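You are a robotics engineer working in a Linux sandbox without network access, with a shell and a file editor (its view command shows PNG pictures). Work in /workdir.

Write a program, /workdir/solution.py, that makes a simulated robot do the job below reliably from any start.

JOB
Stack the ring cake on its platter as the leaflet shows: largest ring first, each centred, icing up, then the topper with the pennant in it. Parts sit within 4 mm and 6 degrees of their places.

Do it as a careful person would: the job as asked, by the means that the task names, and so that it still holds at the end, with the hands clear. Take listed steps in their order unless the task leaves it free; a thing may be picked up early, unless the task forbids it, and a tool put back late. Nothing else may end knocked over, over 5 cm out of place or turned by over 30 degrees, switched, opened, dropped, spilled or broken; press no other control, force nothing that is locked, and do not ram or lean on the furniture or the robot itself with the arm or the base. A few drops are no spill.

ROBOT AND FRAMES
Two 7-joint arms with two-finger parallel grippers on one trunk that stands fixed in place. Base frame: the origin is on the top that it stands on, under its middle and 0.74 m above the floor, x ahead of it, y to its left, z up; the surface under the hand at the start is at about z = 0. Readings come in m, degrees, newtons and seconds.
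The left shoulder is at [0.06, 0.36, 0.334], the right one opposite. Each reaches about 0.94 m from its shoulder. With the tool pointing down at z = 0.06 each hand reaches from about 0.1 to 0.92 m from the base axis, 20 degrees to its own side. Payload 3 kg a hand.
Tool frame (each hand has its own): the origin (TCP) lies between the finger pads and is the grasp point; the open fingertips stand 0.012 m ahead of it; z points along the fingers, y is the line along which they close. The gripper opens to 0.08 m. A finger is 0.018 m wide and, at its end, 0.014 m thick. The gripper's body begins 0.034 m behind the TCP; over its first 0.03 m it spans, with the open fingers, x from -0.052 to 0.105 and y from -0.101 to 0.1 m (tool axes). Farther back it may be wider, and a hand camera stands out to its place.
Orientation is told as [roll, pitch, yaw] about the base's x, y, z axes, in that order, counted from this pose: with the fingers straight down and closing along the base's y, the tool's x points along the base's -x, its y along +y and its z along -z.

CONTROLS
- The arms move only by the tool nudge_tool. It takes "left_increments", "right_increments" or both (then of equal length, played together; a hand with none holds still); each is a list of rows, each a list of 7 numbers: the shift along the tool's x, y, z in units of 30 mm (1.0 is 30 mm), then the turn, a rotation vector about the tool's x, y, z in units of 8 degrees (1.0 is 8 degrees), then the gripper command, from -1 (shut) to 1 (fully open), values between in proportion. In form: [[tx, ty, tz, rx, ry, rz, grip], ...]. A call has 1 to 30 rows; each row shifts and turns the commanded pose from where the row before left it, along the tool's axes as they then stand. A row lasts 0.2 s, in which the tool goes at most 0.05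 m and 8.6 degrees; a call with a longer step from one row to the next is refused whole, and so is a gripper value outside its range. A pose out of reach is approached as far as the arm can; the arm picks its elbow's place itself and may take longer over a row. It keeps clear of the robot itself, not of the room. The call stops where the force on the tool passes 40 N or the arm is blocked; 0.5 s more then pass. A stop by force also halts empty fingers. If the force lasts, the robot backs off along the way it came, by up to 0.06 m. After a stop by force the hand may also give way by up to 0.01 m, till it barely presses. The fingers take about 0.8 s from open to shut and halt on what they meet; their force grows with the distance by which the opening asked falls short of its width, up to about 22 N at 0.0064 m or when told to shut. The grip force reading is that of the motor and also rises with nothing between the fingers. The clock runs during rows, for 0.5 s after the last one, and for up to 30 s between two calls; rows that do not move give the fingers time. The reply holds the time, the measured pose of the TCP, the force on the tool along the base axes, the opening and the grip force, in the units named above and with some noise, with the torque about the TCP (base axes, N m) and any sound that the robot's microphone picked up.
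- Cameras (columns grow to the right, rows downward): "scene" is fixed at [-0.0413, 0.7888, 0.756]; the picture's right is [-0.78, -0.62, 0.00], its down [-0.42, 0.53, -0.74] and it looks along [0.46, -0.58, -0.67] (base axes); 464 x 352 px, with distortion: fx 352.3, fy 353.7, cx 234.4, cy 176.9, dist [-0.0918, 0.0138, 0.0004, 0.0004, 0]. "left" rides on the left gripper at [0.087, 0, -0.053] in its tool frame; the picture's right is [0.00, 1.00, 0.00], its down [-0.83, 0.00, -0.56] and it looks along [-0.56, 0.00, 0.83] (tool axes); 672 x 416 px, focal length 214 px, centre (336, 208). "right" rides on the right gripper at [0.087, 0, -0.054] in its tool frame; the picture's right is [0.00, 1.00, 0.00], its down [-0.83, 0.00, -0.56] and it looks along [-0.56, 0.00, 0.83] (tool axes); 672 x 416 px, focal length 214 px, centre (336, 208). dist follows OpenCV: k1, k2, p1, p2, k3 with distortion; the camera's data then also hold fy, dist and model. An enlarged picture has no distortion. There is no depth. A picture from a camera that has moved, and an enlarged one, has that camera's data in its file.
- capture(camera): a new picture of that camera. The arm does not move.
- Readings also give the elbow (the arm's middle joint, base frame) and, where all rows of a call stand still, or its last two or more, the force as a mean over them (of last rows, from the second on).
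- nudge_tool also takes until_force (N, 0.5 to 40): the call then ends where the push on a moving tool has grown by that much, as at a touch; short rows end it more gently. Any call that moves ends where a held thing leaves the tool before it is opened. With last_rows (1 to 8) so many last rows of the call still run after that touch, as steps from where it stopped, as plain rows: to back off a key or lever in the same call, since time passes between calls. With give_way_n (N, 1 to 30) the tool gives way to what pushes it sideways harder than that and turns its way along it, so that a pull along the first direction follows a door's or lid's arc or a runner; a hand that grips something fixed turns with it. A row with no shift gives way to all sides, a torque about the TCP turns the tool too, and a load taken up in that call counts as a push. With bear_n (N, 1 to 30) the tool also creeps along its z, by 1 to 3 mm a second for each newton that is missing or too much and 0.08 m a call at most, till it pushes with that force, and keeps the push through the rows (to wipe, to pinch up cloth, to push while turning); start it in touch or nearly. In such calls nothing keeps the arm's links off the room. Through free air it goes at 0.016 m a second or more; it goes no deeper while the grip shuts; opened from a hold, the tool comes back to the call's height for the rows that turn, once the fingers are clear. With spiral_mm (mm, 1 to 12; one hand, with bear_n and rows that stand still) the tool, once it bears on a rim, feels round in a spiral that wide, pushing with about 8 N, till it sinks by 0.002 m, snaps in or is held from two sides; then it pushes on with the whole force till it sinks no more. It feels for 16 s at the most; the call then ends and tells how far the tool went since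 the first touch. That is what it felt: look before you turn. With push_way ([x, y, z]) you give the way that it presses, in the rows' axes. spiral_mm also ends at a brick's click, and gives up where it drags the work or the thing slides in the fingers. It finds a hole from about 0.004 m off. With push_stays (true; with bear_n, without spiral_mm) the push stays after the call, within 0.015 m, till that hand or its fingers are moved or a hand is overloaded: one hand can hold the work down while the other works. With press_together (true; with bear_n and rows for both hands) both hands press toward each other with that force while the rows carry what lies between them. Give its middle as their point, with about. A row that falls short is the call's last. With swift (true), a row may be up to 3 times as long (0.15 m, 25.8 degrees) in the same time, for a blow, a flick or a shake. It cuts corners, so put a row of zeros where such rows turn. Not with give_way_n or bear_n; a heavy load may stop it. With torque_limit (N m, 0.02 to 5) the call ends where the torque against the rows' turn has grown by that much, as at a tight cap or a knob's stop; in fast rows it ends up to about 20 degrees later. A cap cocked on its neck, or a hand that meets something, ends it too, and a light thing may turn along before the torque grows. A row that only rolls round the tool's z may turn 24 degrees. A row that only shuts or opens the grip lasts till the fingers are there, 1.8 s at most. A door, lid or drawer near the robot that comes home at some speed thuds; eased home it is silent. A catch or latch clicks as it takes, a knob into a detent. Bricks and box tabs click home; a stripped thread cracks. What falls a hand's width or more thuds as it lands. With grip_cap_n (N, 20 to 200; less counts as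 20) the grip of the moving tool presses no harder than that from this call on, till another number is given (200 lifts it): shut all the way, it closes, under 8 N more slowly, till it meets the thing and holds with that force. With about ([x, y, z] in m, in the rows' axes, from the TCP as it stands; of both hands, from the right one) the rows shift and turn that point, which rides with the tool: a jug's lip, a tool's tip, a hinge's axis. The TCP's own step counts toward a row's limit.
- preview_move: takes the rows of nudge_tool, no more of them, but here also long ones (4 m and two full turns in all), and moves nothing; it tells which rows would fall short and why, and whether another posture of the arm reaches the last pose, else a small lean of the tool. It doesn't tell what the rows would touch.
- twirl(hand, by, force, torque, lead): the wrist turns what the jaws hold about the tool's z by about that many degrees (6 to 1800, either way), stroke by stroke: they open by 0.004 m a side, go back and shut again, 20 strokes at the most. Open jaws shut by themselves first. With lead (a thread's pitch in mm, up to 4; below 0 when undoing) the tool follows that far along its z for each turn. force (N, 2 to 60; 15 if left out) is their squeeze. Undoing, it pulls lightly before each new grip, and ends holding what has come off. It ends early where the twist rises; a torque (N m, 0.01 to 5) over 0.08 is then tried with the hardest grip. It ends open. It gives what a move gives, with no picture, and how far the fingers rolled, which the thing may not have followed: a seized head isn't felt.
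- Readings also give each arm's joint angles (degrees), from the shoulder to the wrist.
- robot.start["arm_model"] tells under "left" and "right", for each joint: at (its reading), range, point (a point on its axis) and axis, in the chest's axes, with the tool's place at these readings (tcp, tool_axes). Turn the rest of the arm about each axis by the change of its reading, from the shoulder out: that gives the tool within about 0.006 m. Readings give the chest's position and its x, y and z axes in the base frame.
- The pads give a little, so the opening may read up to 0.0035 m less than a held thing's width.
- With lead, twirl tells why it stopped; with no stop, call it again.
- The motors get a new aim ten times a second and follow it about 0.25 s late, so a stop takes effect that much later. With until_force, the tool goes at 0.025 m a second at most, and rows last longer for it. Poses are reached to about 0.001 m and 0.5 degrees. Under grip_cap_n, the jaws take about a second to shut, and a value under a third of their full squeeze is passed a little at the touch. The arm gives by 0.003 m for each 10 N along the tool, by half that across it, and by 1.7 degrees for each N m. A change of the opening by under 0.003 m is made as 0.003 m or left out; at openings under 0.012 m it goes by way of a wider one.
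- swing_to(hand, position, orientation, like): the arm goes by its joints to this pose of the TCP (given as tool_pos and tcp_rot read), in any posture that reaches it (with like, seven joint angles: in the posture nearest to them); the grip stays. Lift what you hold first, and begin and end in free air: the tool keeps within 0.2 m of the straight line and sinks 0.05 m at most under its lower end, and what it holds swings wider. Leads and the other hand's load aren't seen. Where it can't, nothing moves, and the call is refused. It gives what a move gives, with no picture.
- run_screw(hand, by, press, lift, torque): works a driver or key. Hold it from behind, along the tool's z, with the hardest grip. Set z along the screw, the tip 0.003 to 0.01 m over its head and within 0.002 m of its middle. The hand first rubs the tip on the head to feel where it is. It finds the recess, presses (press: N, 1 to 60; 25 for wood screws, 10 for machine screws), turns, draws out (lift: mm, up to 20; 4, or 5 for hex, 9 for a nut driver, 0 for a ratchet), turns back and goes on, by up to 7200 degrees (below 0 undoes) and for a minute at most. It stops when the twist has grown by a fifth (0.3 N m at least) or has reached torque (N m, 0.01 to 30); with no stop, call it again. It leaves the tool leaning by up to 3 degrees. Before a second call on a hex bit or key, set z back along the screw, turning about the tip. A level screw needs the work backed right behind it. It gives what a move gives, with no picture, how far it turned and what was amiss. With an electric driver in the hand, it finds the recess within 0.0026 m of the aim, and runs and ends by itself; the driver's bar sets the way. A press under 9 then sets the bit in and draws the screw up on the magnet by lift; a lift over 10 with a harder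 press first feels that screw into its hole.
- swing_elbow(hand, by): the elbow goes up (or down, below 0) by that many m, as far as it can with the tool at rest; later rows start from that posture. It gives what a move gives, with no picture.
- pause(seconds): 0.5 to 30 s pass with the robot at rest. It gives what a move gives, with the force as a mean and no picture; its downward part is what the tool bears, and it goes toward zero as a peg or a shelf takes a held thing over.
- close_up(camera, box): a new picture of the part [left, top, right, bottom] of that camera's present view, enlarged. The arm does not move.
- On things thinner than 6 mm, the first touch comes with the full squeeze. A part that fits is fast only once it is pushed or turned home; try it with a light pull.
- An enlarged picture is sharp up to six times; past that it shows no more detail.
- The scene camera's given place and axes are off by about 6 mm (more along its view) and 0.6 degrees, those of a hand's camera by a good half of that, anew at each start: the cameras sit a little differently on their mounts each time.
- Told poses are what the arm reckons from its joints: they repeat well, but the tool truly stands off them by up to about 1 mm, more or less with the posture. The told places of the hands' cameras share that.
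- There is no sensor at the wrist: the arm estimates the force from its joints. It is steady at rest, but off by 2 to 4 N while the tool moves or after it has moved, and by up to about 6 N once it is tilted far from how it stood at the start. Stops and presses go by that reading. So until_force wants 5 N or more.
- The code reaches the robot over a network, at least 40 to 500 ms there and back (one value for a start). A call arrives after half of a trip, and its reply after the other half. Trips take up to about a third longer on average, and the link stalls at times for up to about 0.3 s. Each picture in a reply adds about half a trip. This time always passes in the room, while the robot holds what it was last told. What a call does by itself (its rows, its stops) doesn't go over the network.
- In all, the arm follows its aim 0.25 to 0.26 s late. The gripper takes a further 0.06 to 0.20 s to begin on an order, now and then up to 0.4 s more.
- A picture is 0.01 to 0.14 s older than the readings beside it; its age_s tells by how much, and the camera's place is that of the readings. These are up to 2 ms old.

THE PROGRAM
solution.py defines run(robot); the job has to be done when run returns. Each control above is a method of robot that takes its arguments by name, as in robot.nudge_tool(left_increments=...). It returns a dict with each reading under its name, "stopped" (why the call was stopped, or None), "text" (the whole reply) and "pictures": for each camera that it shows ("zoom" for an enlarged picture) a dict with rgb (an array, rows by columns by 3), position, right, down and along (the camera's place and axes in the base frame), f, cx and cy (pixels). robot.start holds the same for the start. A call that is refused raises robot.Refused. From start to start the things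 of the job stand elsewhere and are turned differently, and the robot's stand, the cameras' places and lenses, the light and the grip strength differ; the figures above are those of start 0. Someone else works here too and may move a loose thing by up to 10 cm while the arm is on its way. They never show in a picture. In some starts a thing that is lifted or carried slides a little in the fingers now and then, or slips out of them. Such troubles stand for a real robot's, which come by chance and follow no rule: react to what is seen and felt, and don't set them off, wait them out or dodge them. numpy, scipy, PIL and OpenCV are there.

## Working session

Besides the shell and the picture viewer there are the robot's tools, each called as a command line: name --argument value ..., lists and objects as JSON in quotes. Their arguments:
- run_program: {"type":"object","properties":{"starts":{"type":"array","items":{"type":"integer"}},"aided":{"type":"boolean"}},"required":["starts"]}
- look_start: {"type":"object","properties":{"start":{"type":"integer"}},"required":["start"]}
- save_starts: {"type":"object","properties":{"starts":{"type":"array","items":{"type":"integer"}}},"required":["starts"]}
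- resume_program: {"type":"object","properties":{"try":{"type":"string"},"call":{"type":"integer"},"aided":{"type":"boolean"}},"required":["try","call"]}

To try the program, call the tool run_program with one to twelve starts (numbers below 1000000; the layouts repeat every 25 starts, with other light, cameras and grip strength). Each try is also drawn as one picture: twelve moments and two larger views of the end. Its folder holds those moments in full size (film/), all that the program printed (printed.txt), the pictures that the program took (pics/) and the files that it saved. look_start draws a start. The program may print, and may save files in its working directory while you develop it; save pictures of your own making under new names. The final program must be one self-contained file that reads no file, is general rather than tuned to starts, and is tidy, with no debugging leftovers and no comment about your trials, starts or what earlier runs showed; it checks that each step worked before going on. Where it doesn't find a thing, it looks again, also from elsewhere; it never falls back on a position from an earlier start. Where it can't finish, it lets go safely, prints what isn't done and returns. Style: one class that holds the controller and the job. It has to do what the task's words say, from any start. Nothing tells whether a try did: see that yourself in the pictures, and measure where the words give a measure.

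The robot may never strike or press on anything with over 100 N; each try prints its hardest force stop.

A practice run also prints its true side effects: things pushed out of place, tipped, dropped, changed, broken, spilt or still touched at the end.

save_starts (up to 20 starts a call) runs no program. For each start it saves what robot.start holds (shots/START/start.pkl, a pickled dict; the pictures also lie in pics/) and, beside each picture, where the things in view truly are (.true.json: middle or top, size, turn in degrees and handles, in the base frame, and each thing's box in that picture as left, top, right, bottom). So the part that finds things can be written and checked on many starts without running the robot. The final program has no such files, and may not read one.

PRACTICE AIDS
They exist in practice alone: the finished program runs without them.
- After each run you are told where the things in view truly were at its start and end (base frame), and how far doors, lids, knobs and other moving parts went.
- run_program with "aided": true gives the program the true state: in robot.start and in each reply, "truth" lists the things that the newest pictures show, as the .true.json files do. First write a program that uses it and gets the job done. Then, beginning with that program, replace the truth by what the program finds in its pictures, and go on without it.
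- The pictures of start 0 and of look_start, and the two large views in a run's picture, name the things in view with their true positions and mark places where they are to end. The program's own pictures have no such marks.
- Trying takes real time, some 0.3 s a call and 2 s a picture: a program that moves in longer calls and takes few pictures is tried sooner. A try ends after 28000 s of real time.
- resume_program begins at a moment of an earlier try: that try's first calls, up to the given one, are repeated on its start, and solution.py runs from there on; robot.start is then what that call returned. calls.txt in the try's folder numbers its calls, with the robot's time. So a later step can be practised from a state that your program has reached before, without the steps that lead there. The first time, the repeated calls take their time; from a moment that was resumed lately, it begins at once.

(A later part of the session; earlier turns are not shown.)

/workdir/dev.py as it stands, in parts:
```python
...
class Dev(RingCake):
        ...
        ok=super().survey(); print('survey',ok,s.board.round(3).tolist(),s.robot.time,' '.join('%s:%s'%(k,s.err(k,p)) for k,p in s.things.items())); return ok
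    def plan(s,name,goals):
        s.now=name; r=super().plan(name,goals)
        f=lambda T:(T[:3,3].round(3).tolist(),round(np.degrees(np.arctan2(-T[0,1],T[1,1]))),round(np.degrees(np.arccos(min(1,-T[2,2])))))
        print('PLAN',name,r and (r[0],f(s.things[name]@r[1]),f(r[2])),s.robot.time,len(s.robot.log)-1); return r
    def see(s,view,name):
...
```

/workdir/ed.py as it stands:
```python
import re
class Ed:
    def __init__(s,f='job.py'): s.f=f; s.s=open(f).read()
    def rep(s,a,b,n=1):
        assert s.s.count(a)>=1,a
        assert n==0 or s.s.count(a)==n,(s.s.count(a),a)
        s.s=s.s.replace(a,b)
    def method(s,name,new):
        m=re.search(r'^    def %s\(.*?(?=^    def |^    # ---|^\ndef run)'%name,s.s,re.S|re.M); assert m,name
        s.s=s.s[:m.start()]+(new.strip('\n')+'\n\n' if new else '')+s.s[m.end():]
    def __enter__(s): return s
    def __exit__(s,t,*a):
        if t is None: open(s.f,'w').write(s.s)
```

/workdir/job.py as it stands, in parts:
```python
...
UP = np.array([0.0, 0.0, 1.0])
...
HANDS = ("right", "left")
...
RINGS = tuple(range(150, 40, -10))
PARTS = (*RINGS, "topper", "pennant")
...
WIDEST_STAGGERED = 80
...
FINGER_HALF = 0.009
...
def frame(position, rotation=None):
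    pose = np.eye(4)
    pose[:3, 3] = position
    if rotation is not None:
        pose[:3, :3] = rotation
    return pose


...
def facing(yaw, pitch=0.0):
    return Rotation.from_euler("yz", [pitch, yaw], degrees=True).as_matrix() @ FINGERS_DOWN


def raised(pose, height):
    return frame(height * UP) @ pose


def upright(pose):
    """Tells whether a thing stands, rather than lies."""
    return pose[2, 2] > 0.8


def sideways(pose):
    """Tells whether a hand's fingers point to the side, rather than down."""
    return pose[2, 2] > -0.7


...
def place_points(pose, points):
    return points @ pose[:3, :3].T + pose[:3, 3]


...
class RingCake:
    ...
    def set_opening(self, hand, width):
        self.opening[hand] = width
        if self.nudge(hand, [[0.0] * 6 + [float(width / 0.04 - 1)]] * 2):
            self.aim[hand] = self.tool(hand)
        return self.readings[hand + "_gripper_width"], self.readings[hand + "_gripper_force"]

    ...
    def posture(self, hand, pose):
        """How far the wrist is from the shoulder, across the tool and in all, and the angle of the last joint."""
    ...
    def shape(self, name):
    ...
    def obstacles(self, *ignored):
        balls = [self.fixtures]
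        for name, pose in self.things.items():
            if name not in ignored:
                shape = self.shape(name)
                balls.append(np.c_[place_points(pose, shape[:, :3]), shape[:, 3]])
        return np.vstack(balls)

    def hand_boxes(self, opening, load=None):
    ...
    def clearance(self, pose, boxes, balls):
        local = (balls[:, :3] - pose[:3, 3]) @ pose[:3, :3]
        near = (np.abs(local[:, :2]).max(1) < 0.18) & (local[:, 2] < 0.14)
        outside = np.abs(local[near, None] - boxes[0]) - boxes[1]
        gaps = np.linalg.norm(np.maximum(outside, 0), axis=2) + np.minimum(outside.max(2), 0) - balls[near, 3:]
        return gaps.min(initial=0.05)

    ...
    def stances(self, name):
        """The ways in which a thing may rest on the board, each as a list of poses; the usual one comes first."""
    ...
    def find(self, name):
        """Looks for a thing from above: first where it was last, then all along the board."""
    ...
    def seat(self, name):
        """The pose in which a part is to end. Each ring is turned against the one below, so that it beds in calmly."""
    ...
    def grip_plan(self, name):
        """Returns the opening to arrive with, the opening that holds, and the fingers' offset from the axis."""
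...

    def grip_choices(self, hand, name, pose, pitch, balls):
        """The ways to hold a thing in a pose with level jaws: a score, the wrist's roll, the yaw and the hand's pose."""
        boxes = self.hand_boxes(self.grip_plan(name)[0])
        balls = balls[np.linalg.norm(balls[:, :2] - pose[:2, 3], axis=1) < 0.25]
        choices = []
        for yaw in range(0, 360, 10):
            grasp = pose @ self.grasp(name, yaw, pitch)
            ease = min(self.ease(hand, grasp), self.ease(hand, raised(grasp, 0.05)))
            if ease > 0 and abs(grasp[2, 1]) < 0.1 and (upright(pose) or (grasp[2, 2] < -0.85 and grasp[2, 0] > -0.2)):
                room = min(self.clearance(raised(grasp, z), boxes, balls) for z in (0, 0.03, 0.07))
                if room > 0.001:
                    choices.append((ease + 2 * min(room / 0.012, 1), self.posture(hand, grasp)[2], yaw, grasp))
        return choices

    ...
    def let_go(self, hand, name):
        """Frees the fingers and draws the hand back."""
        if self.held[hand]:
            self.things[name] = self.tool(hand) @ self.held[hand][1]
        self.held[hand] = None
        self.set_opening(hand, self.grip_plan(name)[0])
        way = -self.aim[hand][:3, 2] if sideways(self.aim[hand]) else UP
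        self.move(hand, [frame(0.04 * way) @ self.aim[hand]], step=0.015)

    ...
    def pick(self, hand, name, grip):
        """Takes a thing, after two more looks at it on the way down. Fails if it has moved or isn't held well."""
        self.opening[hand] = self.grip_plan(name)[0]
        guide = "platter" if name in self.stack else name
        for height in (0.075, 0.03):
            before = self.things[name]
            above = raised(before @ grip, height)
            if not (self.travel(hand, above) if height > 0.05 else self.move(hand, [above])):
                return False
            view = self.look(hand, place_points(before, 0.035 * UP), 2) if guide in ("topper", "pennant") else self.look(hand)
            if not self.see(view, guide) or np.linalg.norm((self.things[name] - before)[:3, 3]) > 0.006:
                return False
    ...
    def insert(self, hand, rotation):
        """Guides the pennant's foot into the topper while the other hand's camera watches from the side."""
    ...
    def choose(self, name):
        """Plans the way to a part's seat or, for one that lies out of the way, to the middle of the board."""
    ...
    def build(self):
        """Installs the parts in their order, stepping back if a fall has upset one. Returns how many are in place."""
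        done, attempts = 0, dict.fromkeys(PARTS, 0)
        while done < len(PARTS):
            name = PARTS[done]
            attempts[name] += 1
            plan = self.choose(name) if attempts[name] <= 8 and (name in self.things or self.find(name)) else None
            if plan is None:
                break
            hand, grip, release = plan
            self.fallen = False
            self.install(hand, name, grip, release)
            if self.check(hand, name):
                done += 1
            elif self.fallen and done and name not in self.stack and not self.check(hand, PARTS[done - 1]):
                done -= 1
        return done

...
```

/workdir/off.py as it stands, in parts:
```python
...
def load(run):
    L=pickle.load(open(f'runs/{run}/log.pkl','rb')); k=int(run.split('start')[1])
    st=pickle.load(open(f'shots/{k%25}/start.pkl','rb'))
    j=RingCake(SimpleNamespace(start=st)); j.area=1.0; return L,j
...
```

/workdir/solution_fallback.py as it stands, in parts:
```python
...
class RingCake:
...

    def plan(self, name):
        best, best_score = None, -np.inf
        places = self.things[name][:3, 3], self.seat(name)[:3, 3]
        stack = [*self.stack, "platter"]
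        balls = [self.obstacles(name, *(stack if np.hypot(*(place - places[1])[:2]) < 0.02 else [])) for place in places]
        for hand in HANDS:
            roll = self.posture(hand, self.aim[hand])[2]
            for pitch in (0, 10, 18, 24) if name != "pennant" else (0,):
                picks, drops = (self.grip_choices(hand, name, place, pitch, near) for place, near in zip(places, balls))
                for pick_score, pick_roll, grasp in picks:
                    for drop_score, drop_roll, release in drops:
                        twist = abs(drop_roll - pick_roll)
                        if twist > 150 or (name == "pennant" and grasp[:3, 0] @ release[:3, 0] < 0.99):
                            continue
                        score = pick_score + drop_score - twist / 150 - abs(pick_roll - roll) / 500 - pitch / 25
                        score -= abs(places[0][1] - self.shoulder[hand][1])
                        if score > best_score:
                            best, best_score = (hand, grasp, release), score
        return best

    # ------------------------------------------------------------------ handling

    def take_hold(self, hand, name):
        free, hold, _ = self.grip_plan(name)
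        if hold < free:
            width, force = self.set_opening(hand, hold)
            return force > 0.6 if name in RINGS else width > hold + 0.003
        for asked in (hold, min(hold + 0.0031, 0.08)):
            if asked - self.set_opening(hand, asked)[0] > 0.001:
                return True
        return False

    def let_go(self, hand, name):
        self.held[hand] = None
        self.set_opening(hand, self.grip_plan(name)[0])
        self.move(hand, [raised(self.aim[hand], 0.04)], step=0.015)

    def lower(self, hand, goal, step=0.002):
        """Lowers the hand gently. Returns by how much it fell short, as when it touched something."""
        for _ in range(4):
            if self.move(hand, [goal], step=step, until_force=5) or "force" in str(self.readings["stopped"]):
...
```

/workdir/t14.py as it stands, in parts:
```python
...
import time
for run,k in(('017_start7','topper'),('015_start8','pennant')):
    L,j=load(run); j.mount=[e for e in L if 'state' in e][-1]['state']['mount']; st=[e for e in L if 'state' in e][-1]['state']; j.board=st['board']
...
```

```bash
cd /workdir && cat > e.py <<'E'
from ed import Ed
with Ed() as e:
    e.method('plan','''
    def plan(self, name):
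        """Chooses how to bring a part to its seat: the hand, its grip on the part, and its pose at the end."""
        best, best_score, pose = None, -np.inf, self.things[name]
        cake = self.obstacles(name, "platter", *self.stack)
        pitches = (-85, -75) if not upright(pose) else (0,) if name == "pennant" else (0, 10, 18, 24)
        for hand, pitch in product(HANDS, pitches):
            picks = self.grip_choices(hand, name, pose, pitch, cake if name in self.stack else self.obstacles(name))
            drops = self.grip_choices(hand, name, self.seat(name), pitch, cake if upright(pose) else self.obstacles(name))
            effort = abs(pose[1, 3] - self.shoulder[hand][1]) + upright(pose) * pitch / 25
            roll = self.posture(hand, self.aim[hand])[2]
            for (pick_score, pick_roll, yaw, _), (drop_score, drop_roll, drop_yaw, release) in product(picks, drops):
                twist = 0 if sideways(release) else abs(drop_roll - pick_roll)
                if twist > 150 or (name in RINGS and name <= WIDEST_STAGGERED and (drop_yaw - yaw) % 30):
                    continue
                if name == "pennant" and yaw % 180 != 90 * upright(pose):
                    continue
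                score = pick_score + drop_score - twist / 150 - abs(pick_roll - roll) / 500 - effort
                score += 0.5 * (name == "pennant" and drop_yaw == yaw)
                if score > best_score:
                    best, best_score = (hand, self.grasp(name, yaw, pitch), release), score
        return best

    def plan_detour(self, name):
        """Chooses how to bring a lying part to the open middle of the board, turned handily for the next grip."""
        best, best_score, pose, balls = None, -np.inf, self.things[name], self.obstacles(name)
        heading = np.degrees(np.arctan2(pose[1, 2], pose[0, 2]))
        heights, back = ((0.0105,), 0.003) if name == "topper" else ((0.044, 0.028, 0.012), 0.01)
        for hand, yaw, pitch, height in product(HANDS, range(0, 360, 10), (0, -12, 12, 25), heights):
            rotation = facing(heading + yaw, pitch)
            grasp = frame(place_points(pose, height * UP) - (back + FINGER_HALF * abs(rotation[2, 0])) * rotation[:, 2], rotation)
            grip = np.linalg.inv(pose) @ grasp
            ease = min(self.ease(hand, grasp), self.ease(hand, raised(grasp, 0.05)))
            if ease <= 0 or self.wide_enough(name, grip) > 0.08:
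                continue
            boxes = self.hand_boxes(self.wide_enough(name, grip))
            room = min(self.clearance(raised(grasp, z), boxes, balls) for z in (0, 0.03, 0.07))
            askew = abs(np.sin(np.radians(yaw * (2 if name == "topper" else 1))))
            for aside in range(-80, 81, 40) if room > 0.001 else ():
                release = frame([*self.board.mean(0) + [0, -0.15], grasp[2, 3]], facing(85 + aside + yaw, pitch))
                score = ease + self.ease(hand, release) + 3 * min(room / 0.008, 1) - 2 * askew
                score += 20 * height - abs(pitch) / 30 - abs(aside) / 100
                if self.ease(hand, release) > 0 and score > best_score:
                    best, best_score = (hand, grip, release), score
        return best
''')
    e.rep('''    def grip_choices(''','''    def wide_enough(self, name, grip):
        """The opening with which to arrive for a grip; one that lies askew to the part needs more."""
        slant = abs(grip[2, 1])
        if name == "pennant":
            return (0.024 + 0.014 * slant) / np.sqrt(1.001 - slant ** 2)
        return 0.056 if name == "topper" and slant > 0.1 else self.grip_plan(name)[0]

    def grip_choices(''')
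    e.rep('''        self.opening[hand] = self.grip_plan(name)[0]
        guide =''','''        self.opening[hand] = self.wide_enough(name, grip)
        guide =''')
    e.rep('''        self.set_opening(hand, self.grip_plan(name)[0])
        way =''','''        free, width = self.grip_plan(name)[0], self.readings[hand + "_gripper_width"]
        self.set_opening(hand, free if name in RINGS else max(free, min(width + 0.015, 0.06)))
        way =''')
    e.method('choose','')
    e.rep('''            plan = self.choose(name) if attempts[name] <= 8 and (name in self.things or self.find(name)) else None
            if plan is None:
                break
''','''            if attempts[name] > 8 or not (name in self.things or self.find(name)):
                break
            plan = self.plan(name) or (None if upright(self.things[name]) else self.plan_detour(name))
            if plan is None:
                break
''')
with Ed('dev.py') as e:
    e.rep('''    def plan(s,name,goals):
        s.now=name; r=super().plan(name,goals)
''','''    def plan_detour(s,name): return s.plan(name,True)
    def plan(s,name,detour=False):
        s.now=name; r=super().plan_detour(name) if detour else super().plan(name)
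''')
    e.rep("print('PLAN',name","print('DETOUR' if detour else 'PLAN',name")
E
python3 e.py && cat > t15.py <<'E'
from off import *
import time
L,j=load('017_start7'); st=[e for e in L if 'state' in e][-1]['state']; j.board=st['board']; near,right=j.board[0]; far,left=j.board[1]; middle=(left+right)/2
j.fixtures=np.array([[far + 0.01 + z / 2, middle + y, z, 0] for y in np.arange(-0.225, 0.23, 0.015) for z in np.arange(0, 0.27, 0.015)]+[[.485,.275,.005,.024],[.485,.209,.01,.018]])
rng=np.random.default_rng(0)
for k in ('topper','pennant'):
    j.stack=list(PARTS[:PARTS.index(k)]); j.things=dict(st['things']); 
    if k=='pennant': j.things['topper']=j.seat('topper')
    for r0,r1 in((.10,.12),(.12,.14),(.14,.17),(.17,.3)):
        c={'direct':0,'detour':0,'none':0}; t=time.time(); n=0
        while n<25:
            a=rng.uniform(0,2*np.pi); r=rng.uniform(r0,r1); p=np.array([.3+r*np.cos(a),.25+r*np.sin(a),0]); W=j.stances(k)[1]; S=W[rng.integers(len(W))]
            pose=frame(p-S[:3,2]*[1,1,0]*(.01 if k=='topper' else .04))@S; sh=j.shape(k); P=place_points(pose,sh[:,:3]); B=j.obstacles(k)
            if p[0]<.2 or p[0]>.52 or (np.linalg.norm(P[:,None]-B[:,:3],axis=2)-sh[:,3:]-B[:,3]).min()<-.002: continue
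            j.things[k]=pose; n+=1
            c['direct' if j.plan(k) else 'detour' if j.plan_detour(k) else 'none']+=1
        print(k,r0,r1,c,round((time.time()-t)/25,1))
    ok=[]
    for S in j.stances(k)[1][::3 if k=='topper' else 6]:
        j.things[k]=frame([.36,-.005,0])@S; ok.append((round(np.degrees(np.arctan2(S[1,2],S[0,2]))),bool(j.plan(k))))
    print([h for h,o in ok if not o])
E
python3 t15.py
```

```text
topper 0.1 0.12 {'direct': 0, 'detour': 19, 'none': 6} 0.3
topper 0.12 0.14 {'direct': 3, 'detour': 18, 'none': 4} 0.3
topper 0.14 0.17 {'direct': 10, 'detour': 14, 'none': 1} 0.2
topper 0.17 0.3 {'direct': 10, 'detour': 14, 'none': 1} 0.1
[-108, -72]
pennant 0.1 0.12 {'direct': 1, 'detour': 21, 'none': 3} 0.4
pennant 0.12 0.14 {'direct': 6, 'detour': 17, 'none': 2} 0.4
pennant 0.14 0.17 {'direct': 5, 'detour': 19, 'none': 1} 0.4
pennant 0.17 0.3 {'direct': 11, 'detour': 12, 'none': 2} 0.2
[-108, -72, -108, -72]
```

```bash
cd /workdir && cat > solution.py <<'E'
import sys; sys.path.insert(0,'/workdir')
import dev
def run(robot): dev.run(robot,{'topper':.8,'pennant':.9})
E
cat > rep.sh <<'E'
for d in runs/$1_start*; do echo "== $d $(grep -E '^END' $d/out.txt | cut -c5-)"; grep -E "FAIL|LOST|INJECT|UNSEEN|DETOUR|SPOT|REFUSED|Not in|Error|would|blocked|None [0-9]" $d/out.txt | grep -v "^   !.*\(left the tool\|as was asked\)" | cut -c1-${2:-130} | head -${3:-10}; grep -E "^   held" $d/out.txt | awk '$4=="d"{split($5,a,","); if (a[3]<-2.5||a[1]*a[1]+a[2]*a[2]>6) print}' | cut -c1-80; done
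E
```

```text
(no output)
```

run_program --starts '[15,16,17,18,19,20,21,22]' --aided true

```text
start 15: the program ran to its end; ended at 683 s after 418 calls; force stops 0; side effects: none; picture: runs/031_start15/film.png
truly, at the start (base frame, m): almond cake ring middle [0.44, -0.255, 0.012], turned -90.0 degrees; almond cake ring middle [0.445, -0.075, 0.012], turned -90.0 degrees; almond cake ring middle [0.45, 0.445, 0.012], turned -90.0 degrees; almond cake ring middle [0.285, 0.005, 0.012], turned -90.0 degrees; almond cake ring middle [0.31, 0.385, 0.012], turned -90.0 degrees; almond cake ring middle [0.295, -0.14, 0.012], turned -90.0 degrees; almond cake ring middle [0.284, -0.264, 0.012], turned -111.0 degrees; almond cake ring middle [0.47, 0.07, 0.012], turned -90.0 degrees; almond cake ring middle [0.465, 0.31, 0.012], turned -90.0 degrees; almond cake ring middle [0.331, 0.525, 0.012], turned -61.0 degrees; almond cake ring middle [0.44, -0.255, 0.012], turned -90.0 degrees; striped cake topper middle [0.485, 0.225, 0.029], turned -90.0 degrees; cake pennant middle [0.485, 0.14, 0.046], turned -90.0 degrees; ring cake leaflet middle [0.63, 0.095, 0.133], turned -90.0 degrees; cake platter middle [0.3, 0.2, 0.015], turned -90.0 degrees; pastry board middle [0.36, 0.095, 0.013], turned -90.0 degrees
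truly, at the end (base frame, m): almond cake ring middle [0.3, 0.2, 0.032], turned -30.0 degrees; almond cake ring middle [0.301, 0.2, 0.045], turned -55.0 degrees; almond cake ring middle [0.3, 0.198, 0.058], turned -140.0 degrees; almond cake ring middle [0.299, 0.201, 0.071], turned -85.0 degrees; almond cake ring middle [0.301, 0.2, 0.084], turned -130.0 degrees; almond cake ring middle [0.3, 0.2, 0.097], turned -64.0 degrees; almond cake ring middle [0.299, 0.201, 0.11], turned -80.0 degrees; almond cake ring middle [0.301, 0.201, 0.123], turned -75.0 degrees; almond cake ring middle [0.3, 0.199, 0.136], turned -120.0 degrees; almond cake ring middle [0.3, 0.199, 0.149], turned -137.0 degrees; almond cake ring middle [0.299, 0.2, 0.162], turned -59.0 degrees; cake pennant middle [0.369, 0.108, 0.007], turned -53.0 degrees

start 16: the program ran to its end; ended at 518 s after 288 calls; force stops 0; side effects: none; picture: runs/031_start16/film.png
truly, at the start (base frame, m): almond cake ring middle [0.44, -0.255, 0.012], turned -90.0 degrees; almond cake ring middle [0.445, -0.075, 0.012], turned -90.0 degrees; almond cake ring middle [0.45, 0.445, 0.012], turned -90.0 degrees; almond cake ring middle [0.285, 0.005, 0.012], turned -90.0 degrees; almond cake ring middle [0.31, 0.385, 0.012], turned -90.0 degrees; almond cake ring middle [0.295, -0.14, 0.012], turned -90.0 degrees; almond cake ring middle [0.29, -0.275, 0.012], turned -90.0 degrees; almond cake ring middle [0.47, 0.07, 0.012], turned -90.0 degrees; almond cake ring middle [0.449, 0.314, 0.012], turned -73.0 degrees; almond cake ring middle [0.33, 0.498, 0.012], turned -90.0 degrees; almond cake ring middle [0.44, -0.255, 0.012], turned -90.0 degrees; striped cake topper middle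 [0.485, 0.225, 0.029], turned -90.0 degrees; cake pennant middle [0.485, 0.14, 0.046], turned -90.0 degrees; ring cake leaflet middle [0.63, 0.095, 0.133], turned -90.0 degrees; cake platter middle [0.3, 0.2, 0.015], turned -90.0 degrees; yellow t-shirt middle [0.356, -0.425, 0.045], its own corners (two of the hem, then the upper outer ends) [[0.354, -0.488, 0.007], [0.351, -0.436, 0.006], [0.452, -0.369, 0.006], [0.273, -0.474, 0.006]], the middle of its top edge [0.38, -0.372, 0.021], 16% lying open
truly, at the end (base frame, m): almond cake ring middle [0.301, 0.201, 0.032], turned -30.0 degrees; almond cake ring middle [0.301, 0.2, 0.045], turned -56.0 degrees; almond cake ring middle [0.3, 0.199, 0.058], turned -140.0 degrees; almond cake ring middle [0.299, 0.201, 0.071], turned -85.0 degrees; almond cake ring middle [0.3, 0.199, 0.084], turned -130.0 degrees; almond cake ring middle [0.3, 0.202, 0.097], turned -65.0 degrees; almond cake ring middle [0.301, 0.202, 0.11], turned -60.0 degrees; almond cake ring middle [0.294, 0.203, 0.123], turned -66.0 degrees; almond cake ring middle [0.317, 0.2, 0.136], turned 170.0 degrees; almond cake ring middle [0.33, 0.498, 0.012], turned -90.0 degrees; almond cake ring middle [0.44, -0.255, 0.012], turned -90.0 degrees; striped cake topper middle [0.485, 0.225, 0.029], turned -90.0 degrees; cake pennant middle [0.485, 0.14, 0.046], turned -90.0 degrees

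start 17: the program ran to its end; ended at 279 s after 162 calls; force stops 0; side effects: none; picture: runs/031_start17/film.png
truly, at the start (base frame, m): almond cake ring middle [0.44, -0.255, 0.012], turned -90.0 degrees; almond cake ring middle [0.445, -0.075, 0.012], turned -90.0 degrees; almond cake ring middle [0.45, 0.445, 0.012], turned -90.0 degrees; almond cake ring middle [0.285, 0.005, 0.012], turned -90.0 degrees; almond cake ring middle [0.31, 0.385, 0.012], turned -90.0 degrees; almond cake ring middle [0.295, -0.14, 0.012], turned -90.0 degrees; almond cake ring middle [0.273, -0.285, 0.012], turned -170.0 degrees; almond cake ring middle [0.47, 0.07, 0.012], turned -90.0 degrees; almond cake ring middle [0.465, 0.31, 0.012], turned -90.0 degrees; almond cake ring middle [0.33, 0.498, 0.012], turned -90.0 degrees; almond cake ring middle [0.44, -0.255, 0.012], turned -90.0 degrees; striped cake topper middle [0.485, 0.225, 0.029], turned -90.0 degrees; cake pennant middle [0.485, 0.14, 0.046], turned -90.0 degrees; ring cake leaflet middle [0.63, 0.095, 0.133], turned -90.0 degrees; cake platter middle [0.3, 0.2, 0.015], turned -90.0 degrees; pastry board middle [0.36, 0.095, 0.013], turned -90.0 degrees
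truly, at the end (base frame, m): almond cake ring middle [0.301, 0.2, 0.032], turned -30.0 degrees; almond cake ring middle [0.3, 0.2, 0.045], turned -55.0 degrees; almond cake ring middle [0.299, 0.199, 0.058], turned -140.0 degrees; almond cake ring middle [0.299, 0.201, 0.071], turned -85.0 degrees; almond cake ring middle [0.3, 0.199, 0.084], turned -130.0 degrees; almond cake ring middle [0.3, 0.201, 0.097], turned -65.0 degrees; almond cake ring middle [0.273, -0.285, 0.012], turned -170.0 degrees; almond cake ring middle [0.47, 0.07, 0.012], turned -90.0 degrees; almond cake ring middle [0.465, 0.31, 0.012], turned -90.0 degrees; almond cake ring middle [0.33, 0.498, 0.012], turned -90.0 degrees; almond cake ring middle [0.44, -0.255, 0.012], turned -90.0 degrees; striped cake topper middle [0.485, 0.225, 0.029], turned -90.0 degrees; cake pennant middle [0.485, 0.14, 0.046], turned -90.0 degrees

start 18: the program ran to its end; ended at 520 s after 326 calls; force stops 0; side effects: none; picture: runs/031_start18/film.png
truly, at the start (base frame, m): almond cake ring middle [0.44, -0.205, 0.012], turned -90.0 degrees; almond cake ring middle [0.445, -0.025, 0.012], turned -90.0 degrees; almond cake ring middle [0.45, 0.495, 0.012], turned -90.0 degrees; almond cake ring middle [0.285, 0.055, 0.012], turned -90.0 degrees; almond cake ring middle [0.31, 0.435, 0.012], turned -90.0 degrees; almond cake ring middle [0.295, -0.09, 0.012], turned -90.0 degrees; almond cake ring middle [0.29, -0.225, 0.012], turned -90.0 degrees; almond cake ring middle [0.47, 0.12, 0.012], turned -90.0 degrees; almond cake ring middle [0.465, 0.36, 0.012], turned -90.0 degrees; almond cake ring middle [0.33, 0.548, 0.012], turned -90.0 degrees; almond cake ring middle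 [0.44, -0.205, 0.012], turned -90.0 degrees; striped cake topper middle [0.485, 0.275, 0.029], turned -90.0 degrees; cake pennant middle [0.485, 0.19, 0.046], turned -90.0 degrees; ring cake leaflet middle [0.63, 0.145, 0.133], turned -90.0 degrees; cake platter middle [0.3, 0.25, 0.015], turned -90.0 degrees; pastry board middle [0.36, 0.145, 0.013], turned -90.0 degrees
truly, at the end (base frame, m): almond cake ring middle [0.301, 0.252, 0.032], turned 10.0 degrees; almond cake ring middle [0.301, 0.25, 0.045], turned -65.0 degrees; almond cake ring middle [0.3, 0.25, 0.058], turned -130.0 degrees; almond cake ring middle [0.3, 0.251, 0.071], turned -85.0 degrees; almond cake ring middle [0.3, 0.25, 0.084], turned -130.0 degrees; almond cake ring middle [0.3, 0.251, 0.097], turned -75.0 degrees; almond cake ring middle [0.301, 0.252, 0.11], turned -60.0 degrees; almond cake ring middle [0.301, 0.251, 0.123], turned -75.0 degrees; almond cake ring middle [0.301, 0.25, 0.136], turned -90.0 degrees; almond cake ring middle [0.301, 0.25, 0.149], turned -135.0 degrees; almond cake ring middle [0.301, 0.251, 0.162], turned -60.0 degrees; striped cake topper middle [0.301, 0.251, 0.178], turned -79.0 degrees; cake pennant middle [0.301, 0.23, 0.215], turned -89.0 degrees

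start 19: the program ran to its end; ended at 762 s after 413 calls; force stops 0; side effects: none; picture: runs/031_start19/film.png
truly, at the start (base frame, m): almond cake ring middle [0.44, -0.205, 0.012], turned -90.0 degrees; almond cake ring middle [0.445, -0.025, 0.012], turned -90.0 degrees; almond cake ring middle [0.45, 0.495, 0.012], turned -90.0 degrees; almond cake ring middle [0.285, 0.055, 0.012], turned -90.0 degrees; almond cake ring middle [0.31, 0.435, 0.012], turned -90.0 degrees; almond cake ring middle [0.295, -0.09, 0.012], turned -90.0 degrees; almond cake ring middle [0.29, -0.225, 0.012], turned -90.0 degrees; almond cake ring middle [0.47, 0.12, 0.012], turned -90.0 degrees; almond cake ring middle [0.465, 0.36, 0.012], turned -90.0 degrees; almond cake ring middle [0.33, 0.548, 0.012], turned -90.0 degrees; almond cake ring middle [0.44, -0.205, 0.012], turned -90.0 degrees; striped cake topper middle [0.485, 0.275, 0.029], turned -90.0 degrees; cake pennant middle [0.485, 0.19, 0.046], turned -90.0 degrees; ring cake leaflet middle [0.63, 0.145, 0.133], turned -90.0 degrees; cake platter middle [0.3, 0.25, 0.015], turned -90.0 degrees; pastry board middle [0.36, 0.145, 0.013], turned -90.0 degrees
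truly, at the end (base frame, m): almond cake ring middle [0.301, 0.251, 0.032], turned 10.0 degrees; almond cake ring middle [0.3, 0.25, 0.045], turned -65.0 degrees; almond cake ring middle [0.3, 0.25, 0.058], turned -130.0 degrees; almond cake ring middle [0.3, 0.251, 0.071], turned -85.0 degrees; almond cake ring middle [0.301, 0.25, 0.084], turned -130.0 degrees; almond cake ring middle [0.3, 0.252, 0.097], turned -75.0 degrees; almond cake ring middle [0.301, 0.252, 0.11], turned -60.0 degrees; almond cake ring middle [0.302, 0.252, 0.123], turned -75.0 degrees; almond cake ring middle [0.301, 0.25, 0.136], turned -90.0 degrees; almond cake ring middle [0.301, 0.251, 0.149], turned -135.0 degrees; almond cake ring middle [0.301, 0.252, 0.162], turned -31.0 degrees; striped cake topper middle [0.301, 0.252, 0.178], turned -63.0 degrees; cake pennant middle [0.376, 0.186, 0.021], turned -48.0 degrees

start 20: the program ran to its end; ended at 628 s after 376 calls; force stops 0; side effects: none; picture: runs/031_start20/film.png
truly, at the start (base frame, m): almond cake ring middle [0.44, -0.205, 0.012], turned -90.0 degrees; almond cake ring middle [0.445, -0.025, 0.012], turned -90.0 degrees; almond cake ring middle [0.45, 0.495, 0.012], turned -90.0 degrees; almond cake ring middle [0.285, 0.055, 0.012], turned -90.0 degrees; almond cake ring middle [0.31, 0.435, 0.012], turned -90.0 degrees; almond cake ring middle [0.295, -0.09, 0.012], turned -90.0 degrees; almond cake ring middle [0.29, -0.225, 0.012], turned -90.0 degrees; almond cake ring middle [0.47, 0.12, 0.012], turned -90.0 degrees; almond cake ring middle [0.465, 0.36, 0.012], turned -90.0 degrees; almond cake ring middle [0.33, 0.548, 0.012], turned -90.0 degrees; almond cake ring middle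 [0.44, -0.205, 0.012], turned -90.0 degrees; striped cake topper middle [0.485, 0.275, 0.029], turned -90.0 degrees; cake pennant middle [0.485, 0.19, 0.046], turned -90.0 degrees; ring cake leaflet middle [0.63, 0.145, 0.133], turned -90.0 degrees; pastry board middle [0.36, 0.145, 0.013], turned -90.0 degrees; cake platter middle [0.3, 0.25, 0.015], turned -90.0 degrees
truly, at the end (base frame, m): almond cake ring middle [0.301, 0.249, 0.032], turned 10.0 degrees; almond cake ring middle [0.301, 0.25, 0.045], turned -65.0 degrees; almond cake ring middle [0.3, 0.249, 0.058], turned -130.0 degrees; almond cake ring middle [0.3, 0.251, 0.071], turned -85.0 degrees; almond cake ring middle [0.3, 0.249, 0.084], turned -130.0 degrees; almond cake ring middle [0.3, 0.25, 0.097], turned -73.0 degrees; almond cake ring middle [0.299, 0.25, 0.11], turned -60.0 degrees; almond cake ring middle [0.3, 0.25, 0.123], turned -75.0 degrees; almond cake ring middle [0.301, 0.249, 0.136], turned -90.0 degrees; almond cake ring middle [0.301, 0.249, 0.149], turned -135.0 degrees; almond cake ring middle [0.3, 0.251, 0.162], turned -61.0 degrees; striped cake topper middle [0.423, 0.267, 0.026], turned -82.0 degrees; cake pennant middle [0.485, 0.19, 0.046], turned -90.0 degrees

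start 21: the program ran to its end; ended at 513 s after 345 calls; force stops 0; side effects: none; picture: runs/031_start21/film.png
truly, at the start (base frame, m): almond cake ring middle [0.44, -0.205, 0.012], turned -90.0 degrees; almond cake ring middle [0.445, -0.025, 0.012], turned -90.0 degrees; almond cake ring middle [0.45, 0.495, 0.012], turned -90.0 degrees; almond cake ring middle [0.285, 0.055, 0.012], turned -90.0 degrees; almond cake ring middle [0.31, 0.435, 0.012], turned -90.0 degrees; almond cake ring middle [0.295, -0.09, 0.012], turned -90.0 degrees; almond cake ring middle [0.29, -0.225, 0.012], turned -90.0 degrees; almond cake ring middle [0.47, 0.12, 0.012], turned -90.0 degrees; almond cake ring middle [0.465, 0.36, 0.012], turned -90.0 degrees; almond cake ring middle [0.33, 0.548, 0.012], turned -90.0 degrees; almond cake ring middle [0.44, -0.205, 0.012], turned -90.0 degrees; striped cake topper middle [0.485, 0.275, 0.029], turned -90.0 degrees; cake pennant middle [0.485, 0.19, 0.046], turned -90.0 degrees; ring cake leaflet middle [0.63, 0.145, 0.133], turned -90.0 degrees; cake platter middle [0.3, 0.25, 0.015], turned -90.0 degrees; yellow t-shirt middle [0.356, -0.375, 0.045], its own corners (two of the hem, then the upper outer ends) [[0.354, -0.438, 0.007], [0.351, -0.386, 0.006], [0.452, -0.319, 0.006], [0.273, -0.424, 0.006]], the middle of its top edge [0.38, -0.322, 0.021], 16% lying open
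truly, at the end (base frame, m): almond cake ring middle [0.301, 0.249, 0.032], turned 20.0 degrees; almond cake ring middle [0.301, 0.251, 0.045], turned -65.0 degrees; almond cake ring middle [0.299, 0.25, 0.058], turned -130.0 degrees; almond cake ring middle [0.3, 0.251, 0.071], turned -85.0 degrees; almond cake ring middle [0.3, 0.249, 0.084], turned -130.0 degrees; almond cake ring middle [0.299, 0.251, 0.097], turned -75.0 degrees; almond cake ring middle [0.3, 0.25, 0.11], turned 90.0 degrees; almond cake ring middle [0.301, 0.252, 0.123], turned -75.0 degrees; almond cake ring middle [0.301, 0.249, 0.136], turned -90.0 degrees; almond cake ring middle [0.301, 0.25, 0.149], turned -135.0 degrees; almond cake ring middle [0.301, 0.251, 0.162], turned -61.0 degrees; cake pennant middle [0.374, 0.185, 0.018], turned -31.0 degrees

start 22: the program ran to its end; ended at 747 s after 428 calls; force stops 0; side effects: none; picture: runs/031_start22/film.png
truly, at the start (base frame, m): almond cake ring middle [0.44, -0.205, 0.012], turned -90.0 degrees; almond cake ring middle [0.445, -0.025, 0.012], turned -90.0 degrees; almond cake ring middle [0.45, 0.495, 0.012], turned -90.0 degrees; almond cake ring middle [0.285, 0.055, 0.012], turned -90.0 degrees; almond cake ring middle [0.31, 0.435, 0.012], turned -90.0 degrees; almond cake ring middle [0.295, -0.09, 0.012], turned -90.0 degrees; almond cake ring middle [0.47, 0.12, 0.012], turned -90.0 degrees; almond cake ring middle [0.465, 0.36, 0.012], turned -90.0 degrees; almond cake ring middle [0.33, 0.548, 0.012], turned -90.0 degrees; almond cake ring middle [0.44, -0.205, 0.012], turned -90.0 degrees; striped cake topper middle [0.485, 0.275, 0.029], turned -90.0 degrees; cake pennant middle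 [0.485, 0.19, 0.046], turned -90.0 degrees; ring cake leaflet middle [0.63, 0.145, 0.133], turned -90.0 degrees; cake platter middle [0.3, 0.25, 0.015], turned -90.0 degrees; pastry board middle [0.36, 0.145, 0.013], turned -90.0 degrees
truly, at the end (base frame, m): almond cake ring middle [0.3, 0.251, 0.032], turned 10.0 degrees; almond cake ring middle [0.3, 0.251, 0.045], turned -66.0 degrees; almond cake ring middle [0.3, 0.249, 0.058], turned -130.0 degrees; almond cake ring middle [0.299, 0.251, 0.071], turned -85.0 degrees; almond cake ring middle [0.301, 0.249, 0.084], turned -130.0 degrees; almond cake ring middle [0.3, 0.251, 0.097], turned -65.0 degrees; almond cake ring middle [0.3, 0.252, 0.11], turned -60.0 degrees; almond cake ring middle [0.301, 0.251, 0.123], turned -75.0 degrees; almond cake ring middle [0.301, 0.249, 0.136], turned -90.0 degrees; almond cake ring middle [0.301, 0.25, 0.149], turned -135.0 degrees; almond cake ring middle [0.301, 0.251, 0.162], turned -61.0 degrees; striped cake topper middle [0.301, 0.251, 0.178], turned -65.0 degrees; cake pennant middle [0.318, 0.262, 0.215], turned 33.0 degrees
```

```bash
cd /workdir; for s in 15 19 20; do echo "== $s"; sed -n '/PLAN topper/,$p' runs/031_start$s/out.txt | cut -c1-150 | head -42; done
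```

```text
== 15
PLAN topper ('right', ([0.484, 0.225, 0.038], 30, 0), ([0.3, 0.2, 0.188], 40, 0)) 438.0 273
   see topper 0.91 0.9,-0.4,-0.0 
   see topper 0.85 0.8,-0.2,-0.0 
   grip 0.017 0.0226 24.4 z 0.0384 
   held topper 0.80 d 0.2,-0.6,0.0 err 1.5,0.1,-0.3 tilt 0.7/0 0.0226 24.1
   held topper 0.79 d 0.3,-0.4,0.0 err 1.1,-0.5,-0.7 tilt 0.1/0 0.0226 24.2
   see platter 0.97 1.5,0.3,0.0 
   INJECT topper [0.301, 0.2017, 0.1986] call 288
   ! 461.9 nudge_tool stopped in row 2 (right hand): the force on the tool changed by as much as was asked; the commanded pose now l None 
   SHORT 8.6 [2.0, -0.3, 1.1]
   held topper 0.80 d -0.8,-0.6,-11.1 err 1.3,-0.3,-0.2 tilt 0.7/0 0.0218 18.5
   see platter 0.97 1.3,0.4,0.0 
   see platter 1.00 0.6,-0.2,0.0 
   see topper 1.00 1.2,-0.2,1.0 
   check topper  0.0,-0.3,0.0 true -1.0,0.0,142.0 0 474.0
PLAN pennant ('right', ([0.484, 0.158, 0.075], 90, 2), ([0.3, 0.2, 0.244], 90, 0)) 474.0 301
   see pennant 0.70 0.7,2.2,1.0 
   see pennant 0.66 1.0,2.4,1.0 
   grip 0.0 0.006 23.2 z 0.0751 
   ! 491.3 nudge_tool None thud 
   INJECT pennant [0.4063, 0.1762, 0.1853] call 312
   LOST pennant [0.4065, 0.1764, 0.225] 506.8
   SPOT pennant True 0.82 FALLEN mid [0.372, 0.105, 0.047] tilt 0 head -148 | [0.386, 0.113, 0.007] tilt 89 yaw -50.0 330
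   check pennant FAIL 56.5,-85.1,-169.0 true 86.0,-68.5,-25.0 89 518.0
   see platter 1.00 0.7,-0.3,0.0 
   see topper 0.96 1.4,-0.3,1.0 
   check topper  0.1,-0.3,0.0 true -1.0,0.0,142.0 0 530.9
PLAN pennant ('right', ([0.356, 0.114, 0.075], 150, 0), ([0.3, 0.2, 0.244], 90, 0)) 530.9 336
   see pennant 0.14 FALLEN mid [0.372, 0.105, 0.047] tilt 0 head -148 | [0.386, 0.113, 0.007] tilt 89 yaw -50.0 FAIL
   SPOT pennant True 0.95 FALLEN mid [0.386, 0.113, 0.007] tilt 91 head -139 | [0.386, 0.113, 0.007] tilt 89 yaw -50.0 344
   SPOT pennant True 0.95 FALLEN mid [0.386, 0.113, 0.01] tilt 88 head -140 | [0.386, 0.113, 0.007] tilt 89 yaw -50.0 352
   check pennant FAIL 106.4,-45.1,-164.6 true 86.0,-68.5,-25.0 89 556.3
PLAN pennant None 556.3 352
DETOUR pennant ('right', ([0.4, 0.146, 0.02], 160, 12), ([0.363, -0.055, 0.02], 25, 12)) 556.3 352
   see pennant 1.00 FALLEN mid [0.387, 0.114, 0.009] tilt 89 head -140 | [0.386, 0.113, 0.007] tilt 89 yaw -50.0 
   see pennant 1.00 FALLEN mid [0.386, 0.114, 0.009] tilt 89 head -141 | [0.386, 0.113, 0.007] tilt 89 yaw -50.0 
   ! 575.4 nudge_tool stopped in row 19 (right hand): the force on the tool changed by as much as was asked; the commanded pose now  None 
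   SHORT 3.7 [0.0, -1.5, 2.3]
   grip 0.0 0.0 17.9 z 0.0229 FAIL
   SPOT pennant True 0.80 FALLEN mid [0.366, 0.097, 0.047] tilt 1 head -132 | [0.381, 0.11, 0.007] tilt 89 yaw -49.0 370
   check pennant FAIL 49.5,-92.7,-169.0 true 81.0,-71.5,-25.0 89 592.9
PLAN pennant ('right', ([0.349, 0.106, 0.075], 150, 1), ([0.3, 0.2, 0.244], 90, 0)) 592.9 370
== 19
PLAN topper ('right', ([0.485, 0.276, 0.038], 30, 0), ([0.301, 0.252, 0.188], 40, 0)) 496.9 265
   see topper 0.87 0.3,0.7,-0.0 
   see topper 0.80 0.1,0.7,-0.0 
   grip 0.017 0.0232 19.9 z 0.0383 
   held topper 0.78 d -0.1,0.4,-0.0 err 0.4,0.6,-0.2 tilt 0.0/0 0.0232 20.9
   held topper 0.75 d 0.0,0.0,0.0 err 0.2,1.2,-0.2 tilt 0.1/0 0.0232 19.7
   see platter 0.95 1.2,1.4,0.0 
   INJECT topper [0.3021, 0.2518, 0.2043] call 280
   ! 525.1 nudge_tool stopped in row 4 (right hand): the force on the tool changed by as much as was asked; the commanded pose now l None 
   SHORT 14.0 [-1.8, -1.1, 2.6]
   held topper 0.79 UNSEEN [0.301, 0.251, 0.186] tilt 0 yaw -71.0 0.0216 17.8
   see platter 0.94 1.2,1.6,0.0 
   ! 531.7 nudge_tool stopped in row 6 (right hand): the force on the tool changed by as much as was asked; the commanded pose now l None 
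   SHORT 13.3 [-0.9, -2.0, 7.1]
   held topper 0.79 UNSEEN [0.301, 0.253, 0.186] tilt 1 yaw -71.0 0.0216 17.4
   see platter 0.95 1.2,1.6,0.0 
   ! 538.1 nudge_tool stopped in row 6 (right hand): the force on the tool changed by as much as was asked; the commanded pose now l None 
   SHORT 13.3 [-2.0, -2.6, 6.6]
   ! 545.7 nudge_tool stopped in row 9 (right hand): the force on the tool changed by as much as was asked; the commanded pose now l None 
   SHORT 15.9 [-0.5, -3.4, 4.0]
   SPOT platter True 1.00 -0.5,-0.1,0.0 303
   SPOT topper True 1.00 -0.8,-0.0,-0.0 307
   check topper FAIL 184.8,24.0,-150.0 true 185.0,25.0,-7.0 0 568.0
PLAN topper ('right', ([0.484, 0.275, 0.038], 40, 0), ([0.299, 0.251, 0.188], 50, 0)) 568.0 307
   see topper 0.88 -0.2,0.8,-0.0 
   see topper 0.75 -0.1,0.7,-0.0 
   grip 0.017 0.0233 19.7 z 0.0383 
   held topper 0.80 d -0.1,-0.0,0.0 err 0.3,0.9,-0.1 tilt 0.2/0 0.0233 20.2
   held topper 0.76 d 0.0,0.3,-0.0 err 0.8,0.8,0.1 tilt 0.3/0 0.0233 20.4
   see platter 0.95 1.1,1.9,0.0 
   INJECT topper [0.3018, 0.2524, 0.2041] call 324
   ! 603.3 nudge_tool stopped in row 2 (right hand): the force on the tool changed by as much as was asked; the commanded pose now l None 
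   SHORT 14.0 [-0.2, -0.3, 1.9]
   held topper 0.81 UNSEEN [0.301, 0.252, 0.186] tilt 0 yaw -61.0 0.0216 19.8
   see platter 0.96 0.9,1.8,0.0 
   ! 610.0 nudge_tool stopped in row 7 (right hand): the force on the tool changed by as much as was asked; the commanded pose now l None 
   SHORT 13.0 [-0.4, -2.5, 5.9]
   held topper 0.81 UNSEEN [0.3, 0.251, 0.184] tilt 0 yaw -61.0 0.0216 19.7
   see platter 0.97 1.2,1.7,0.0 
   ! 616.2 nudge_tool stopped in row 5 (right hand): the force on the tool changed by as much as was asked; the commanded pose now l None 
   SHORT 13.5 [-0.1, -1.3, 2.9]
   ! 624.0 nudge_tool stopped in row 10 (right hand): the force on the tool changed by as much as was asked; the commanded pose now  None 
== 20
PLAN topper ('right', ([0.485, 0.275, 0.038], 30, 0), ([0.3, 0.25, 0.188], 40, 0)) 453.4 275
   see topper 0.87 0.8,-1.4,-0.0 
   see topper 0.74 0.6,-1.5,-0.0 
   grip 0.017 0.023 31.9 z 0.0379 
   held topper 0.79 d 0.9,-1.0,-0.0 err 0.9,-1.4,0.1 tilt 0.4/0 0.023 31.8
   ! 471.8 nudge_tool None thud 
   INJECT topper [0.3526, 0.2567, 0.218] call 287
   held topper 0.14 UNSEEN [0.423, 0.267, 0.026] tilt 180 yaw -82.0 0.0171 0.0
   LOST topper [0.3524, 0.2575, 0.2579] 487.9
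   see platter 0.95 0.6,-0.8,0.0 
   see topper 0.15 FALLEN mid [0.301, 0.25, 0.178] tilt 0 head 0 | [0.423, 0.267, 0.026] tilt 180 yaw -82.0 FAIL
   SPOT topper False 0.30 [0.423, 0.267, 0.026] tilt 180 yaw -82.0 310
   SPOT topper False 0.19 [0.423, 0.267, 0.026] tilt 180 yaw -82.0 316
   SPOT topper False 0.30 [0.423, 0.267, 0.026] tilt 180 yaw -82.0 322
   SPOT topper False 0.44 [0.423, 0.267, 0.026] tilt 180 yaw -82.0 328
   SPOT topper False 0.27 [0.423, 0.267, 0.026] tilt 180 yaw -82.0 334
   SPOT topper False 0.25 [0.423, 0.267, 0.026] tilt 180 yaw -82.0 340
   check topper FAIL False true 123.0,17.0,-10.0 180 564.8
   see platter 0.97 0.5,-0.6,0.0 
   see 50 1.00 0.5,-0.8,-0.4 
   check 50  -0.0,0.8,0.0 true 0.0,1.0,130.4 0 571.0
   SPOT topper False 0.23 [0.423, 0.267, 0.026] tilt 180 yaw -82.0 348
   SPOT topper False 0.35 [0.423, 0.267, 0.026] tilt 180 yaw -82.0 354
   SPOT topper False 0.40 [0.423, 0.267, 0.026] tilt 180 yaw -82.0 360
   SPOT topper False 0.28 [0.423, 0.267, 0.026] tilt 180 yaw -82.0 366
   SPOT topper False 0.24 [0.423, 0.267, 0.026] tilt 180 yaw -82.0 372
Not in place: topper, pennant
END 150:1,-1 140:1,0 130:0,-1 120:0,1 110:0,-1 100:0,0 90:-1,0 80:0,0 70:1,-1 60:1,-1 50:0,1 topper:123,17/180 pennant:185,-42/3 627.1
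```

```bash
cd /workdir && echo == 16; sed -n '/PLAN 80/,$p' runs/031_start16/out.txt | cut -c1-140 | head -24; echo == 17; tail -5 runs/031_start17/out.txt | cut -c1-200
```

```text
== 16
PLAN 80 ('right', ([0.47, 0.071, 0.019], 30, 0), ([0.3, 0.202, 0.13], 45, 0)) 323.6 180
   see 80 0.99 -0.6,0.9,-0.4 
   see 80 0.99 -0.4,0.9,-0.4 
   grip 0.0183 0.0168 0.0 z 0.0189 
   held 80 0.84 d -0.5,0.5,0.0 err -0.5,1.1,0.2 tilt 0.0/0 0.017 0.0
   see platter 0.98 0.5,1.7,0.0 
   see platter 1.00 -0.2,1.5,0.0 
   see 80 1.00 -0.0,1.6,-0.4 
   check 80  1.1,1.1,0.0 true 1.0,1.0,91.4 0 355.5
PLAN 70 ('left', ([0.45, 0.312, 0.021], -50, 18), ([0.3, 0.199, 0.145], -80, 18)) 355.5 200
   see 70 1.00 -0.3,0.3,-0.4 
   see 70 1.00 -0.2,0.3,-0.4 
   grip 0.065 0.0653 1.2 z 0.0198 
   held 70 0.96 d -0.1,0.4,-0.0 err -0.7,0.7,0.6 tilt 0.3/0 0.0653 1.6
   see platter 0.98 0.0,-0.6,0.0 
   MOVED 80 [0.301, 0.201, 0.123] [0.294, 0.203, 0.123] tilt 0 nudge_tool 386.3 L [0.3005, 0.1973, 0.1455] R [0.1903, -0.7097, 0.3538]
   see platter 0.85 -0.3,-0.1,0.0 
   see 70 0.27 -17.3,-0.1,-0.4 FAIL
   SPOT 70 False 0.00 [0.317, 0.2, 0.136] tilt 0 yaw 170.0 226
   SPOT 70 False 0.00 [0.317, 0.2, 0.136] tilt 0 yaw 170.0 232
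   SPOT 70 False 0.00 [0.317, 0.2, 0.136] tilt 0 yaw 170.0 238
   SPOT 70 False 0.00 [0.317, 0.2, 0.136] tilt 0 yaw 170.0 244
   SPOT 70 False 0.00 [0.317, 0.2, 0.136] tilt 0 yaw 170.0 250
   SPOT 70 False 0.00 [0.317, 0.2, 0.136] tilt 0 yaw 170.0 256
== 17
   see 100 1.00 0.5,-0.6,-0.4 
   check 100  -0.1,0.7,0.0 true 0.0,1.0,65.4 0 270.9
PLAN 90 None 270.9 158
Not in place: ring of 90 mm, ring of 80 mm, ring of 70 mm, ring of 60 mm, ring of 50 mm, topper, pennant
END 150:1,0 140:0,0 130:-1,-1 120:-1,1 110:0,-1 100:0,1 90:-27,-485 80:170,-130 70:165,110 60:30,298 50:140,-455 topper:185,25 pennant:185,-42 278.4
```

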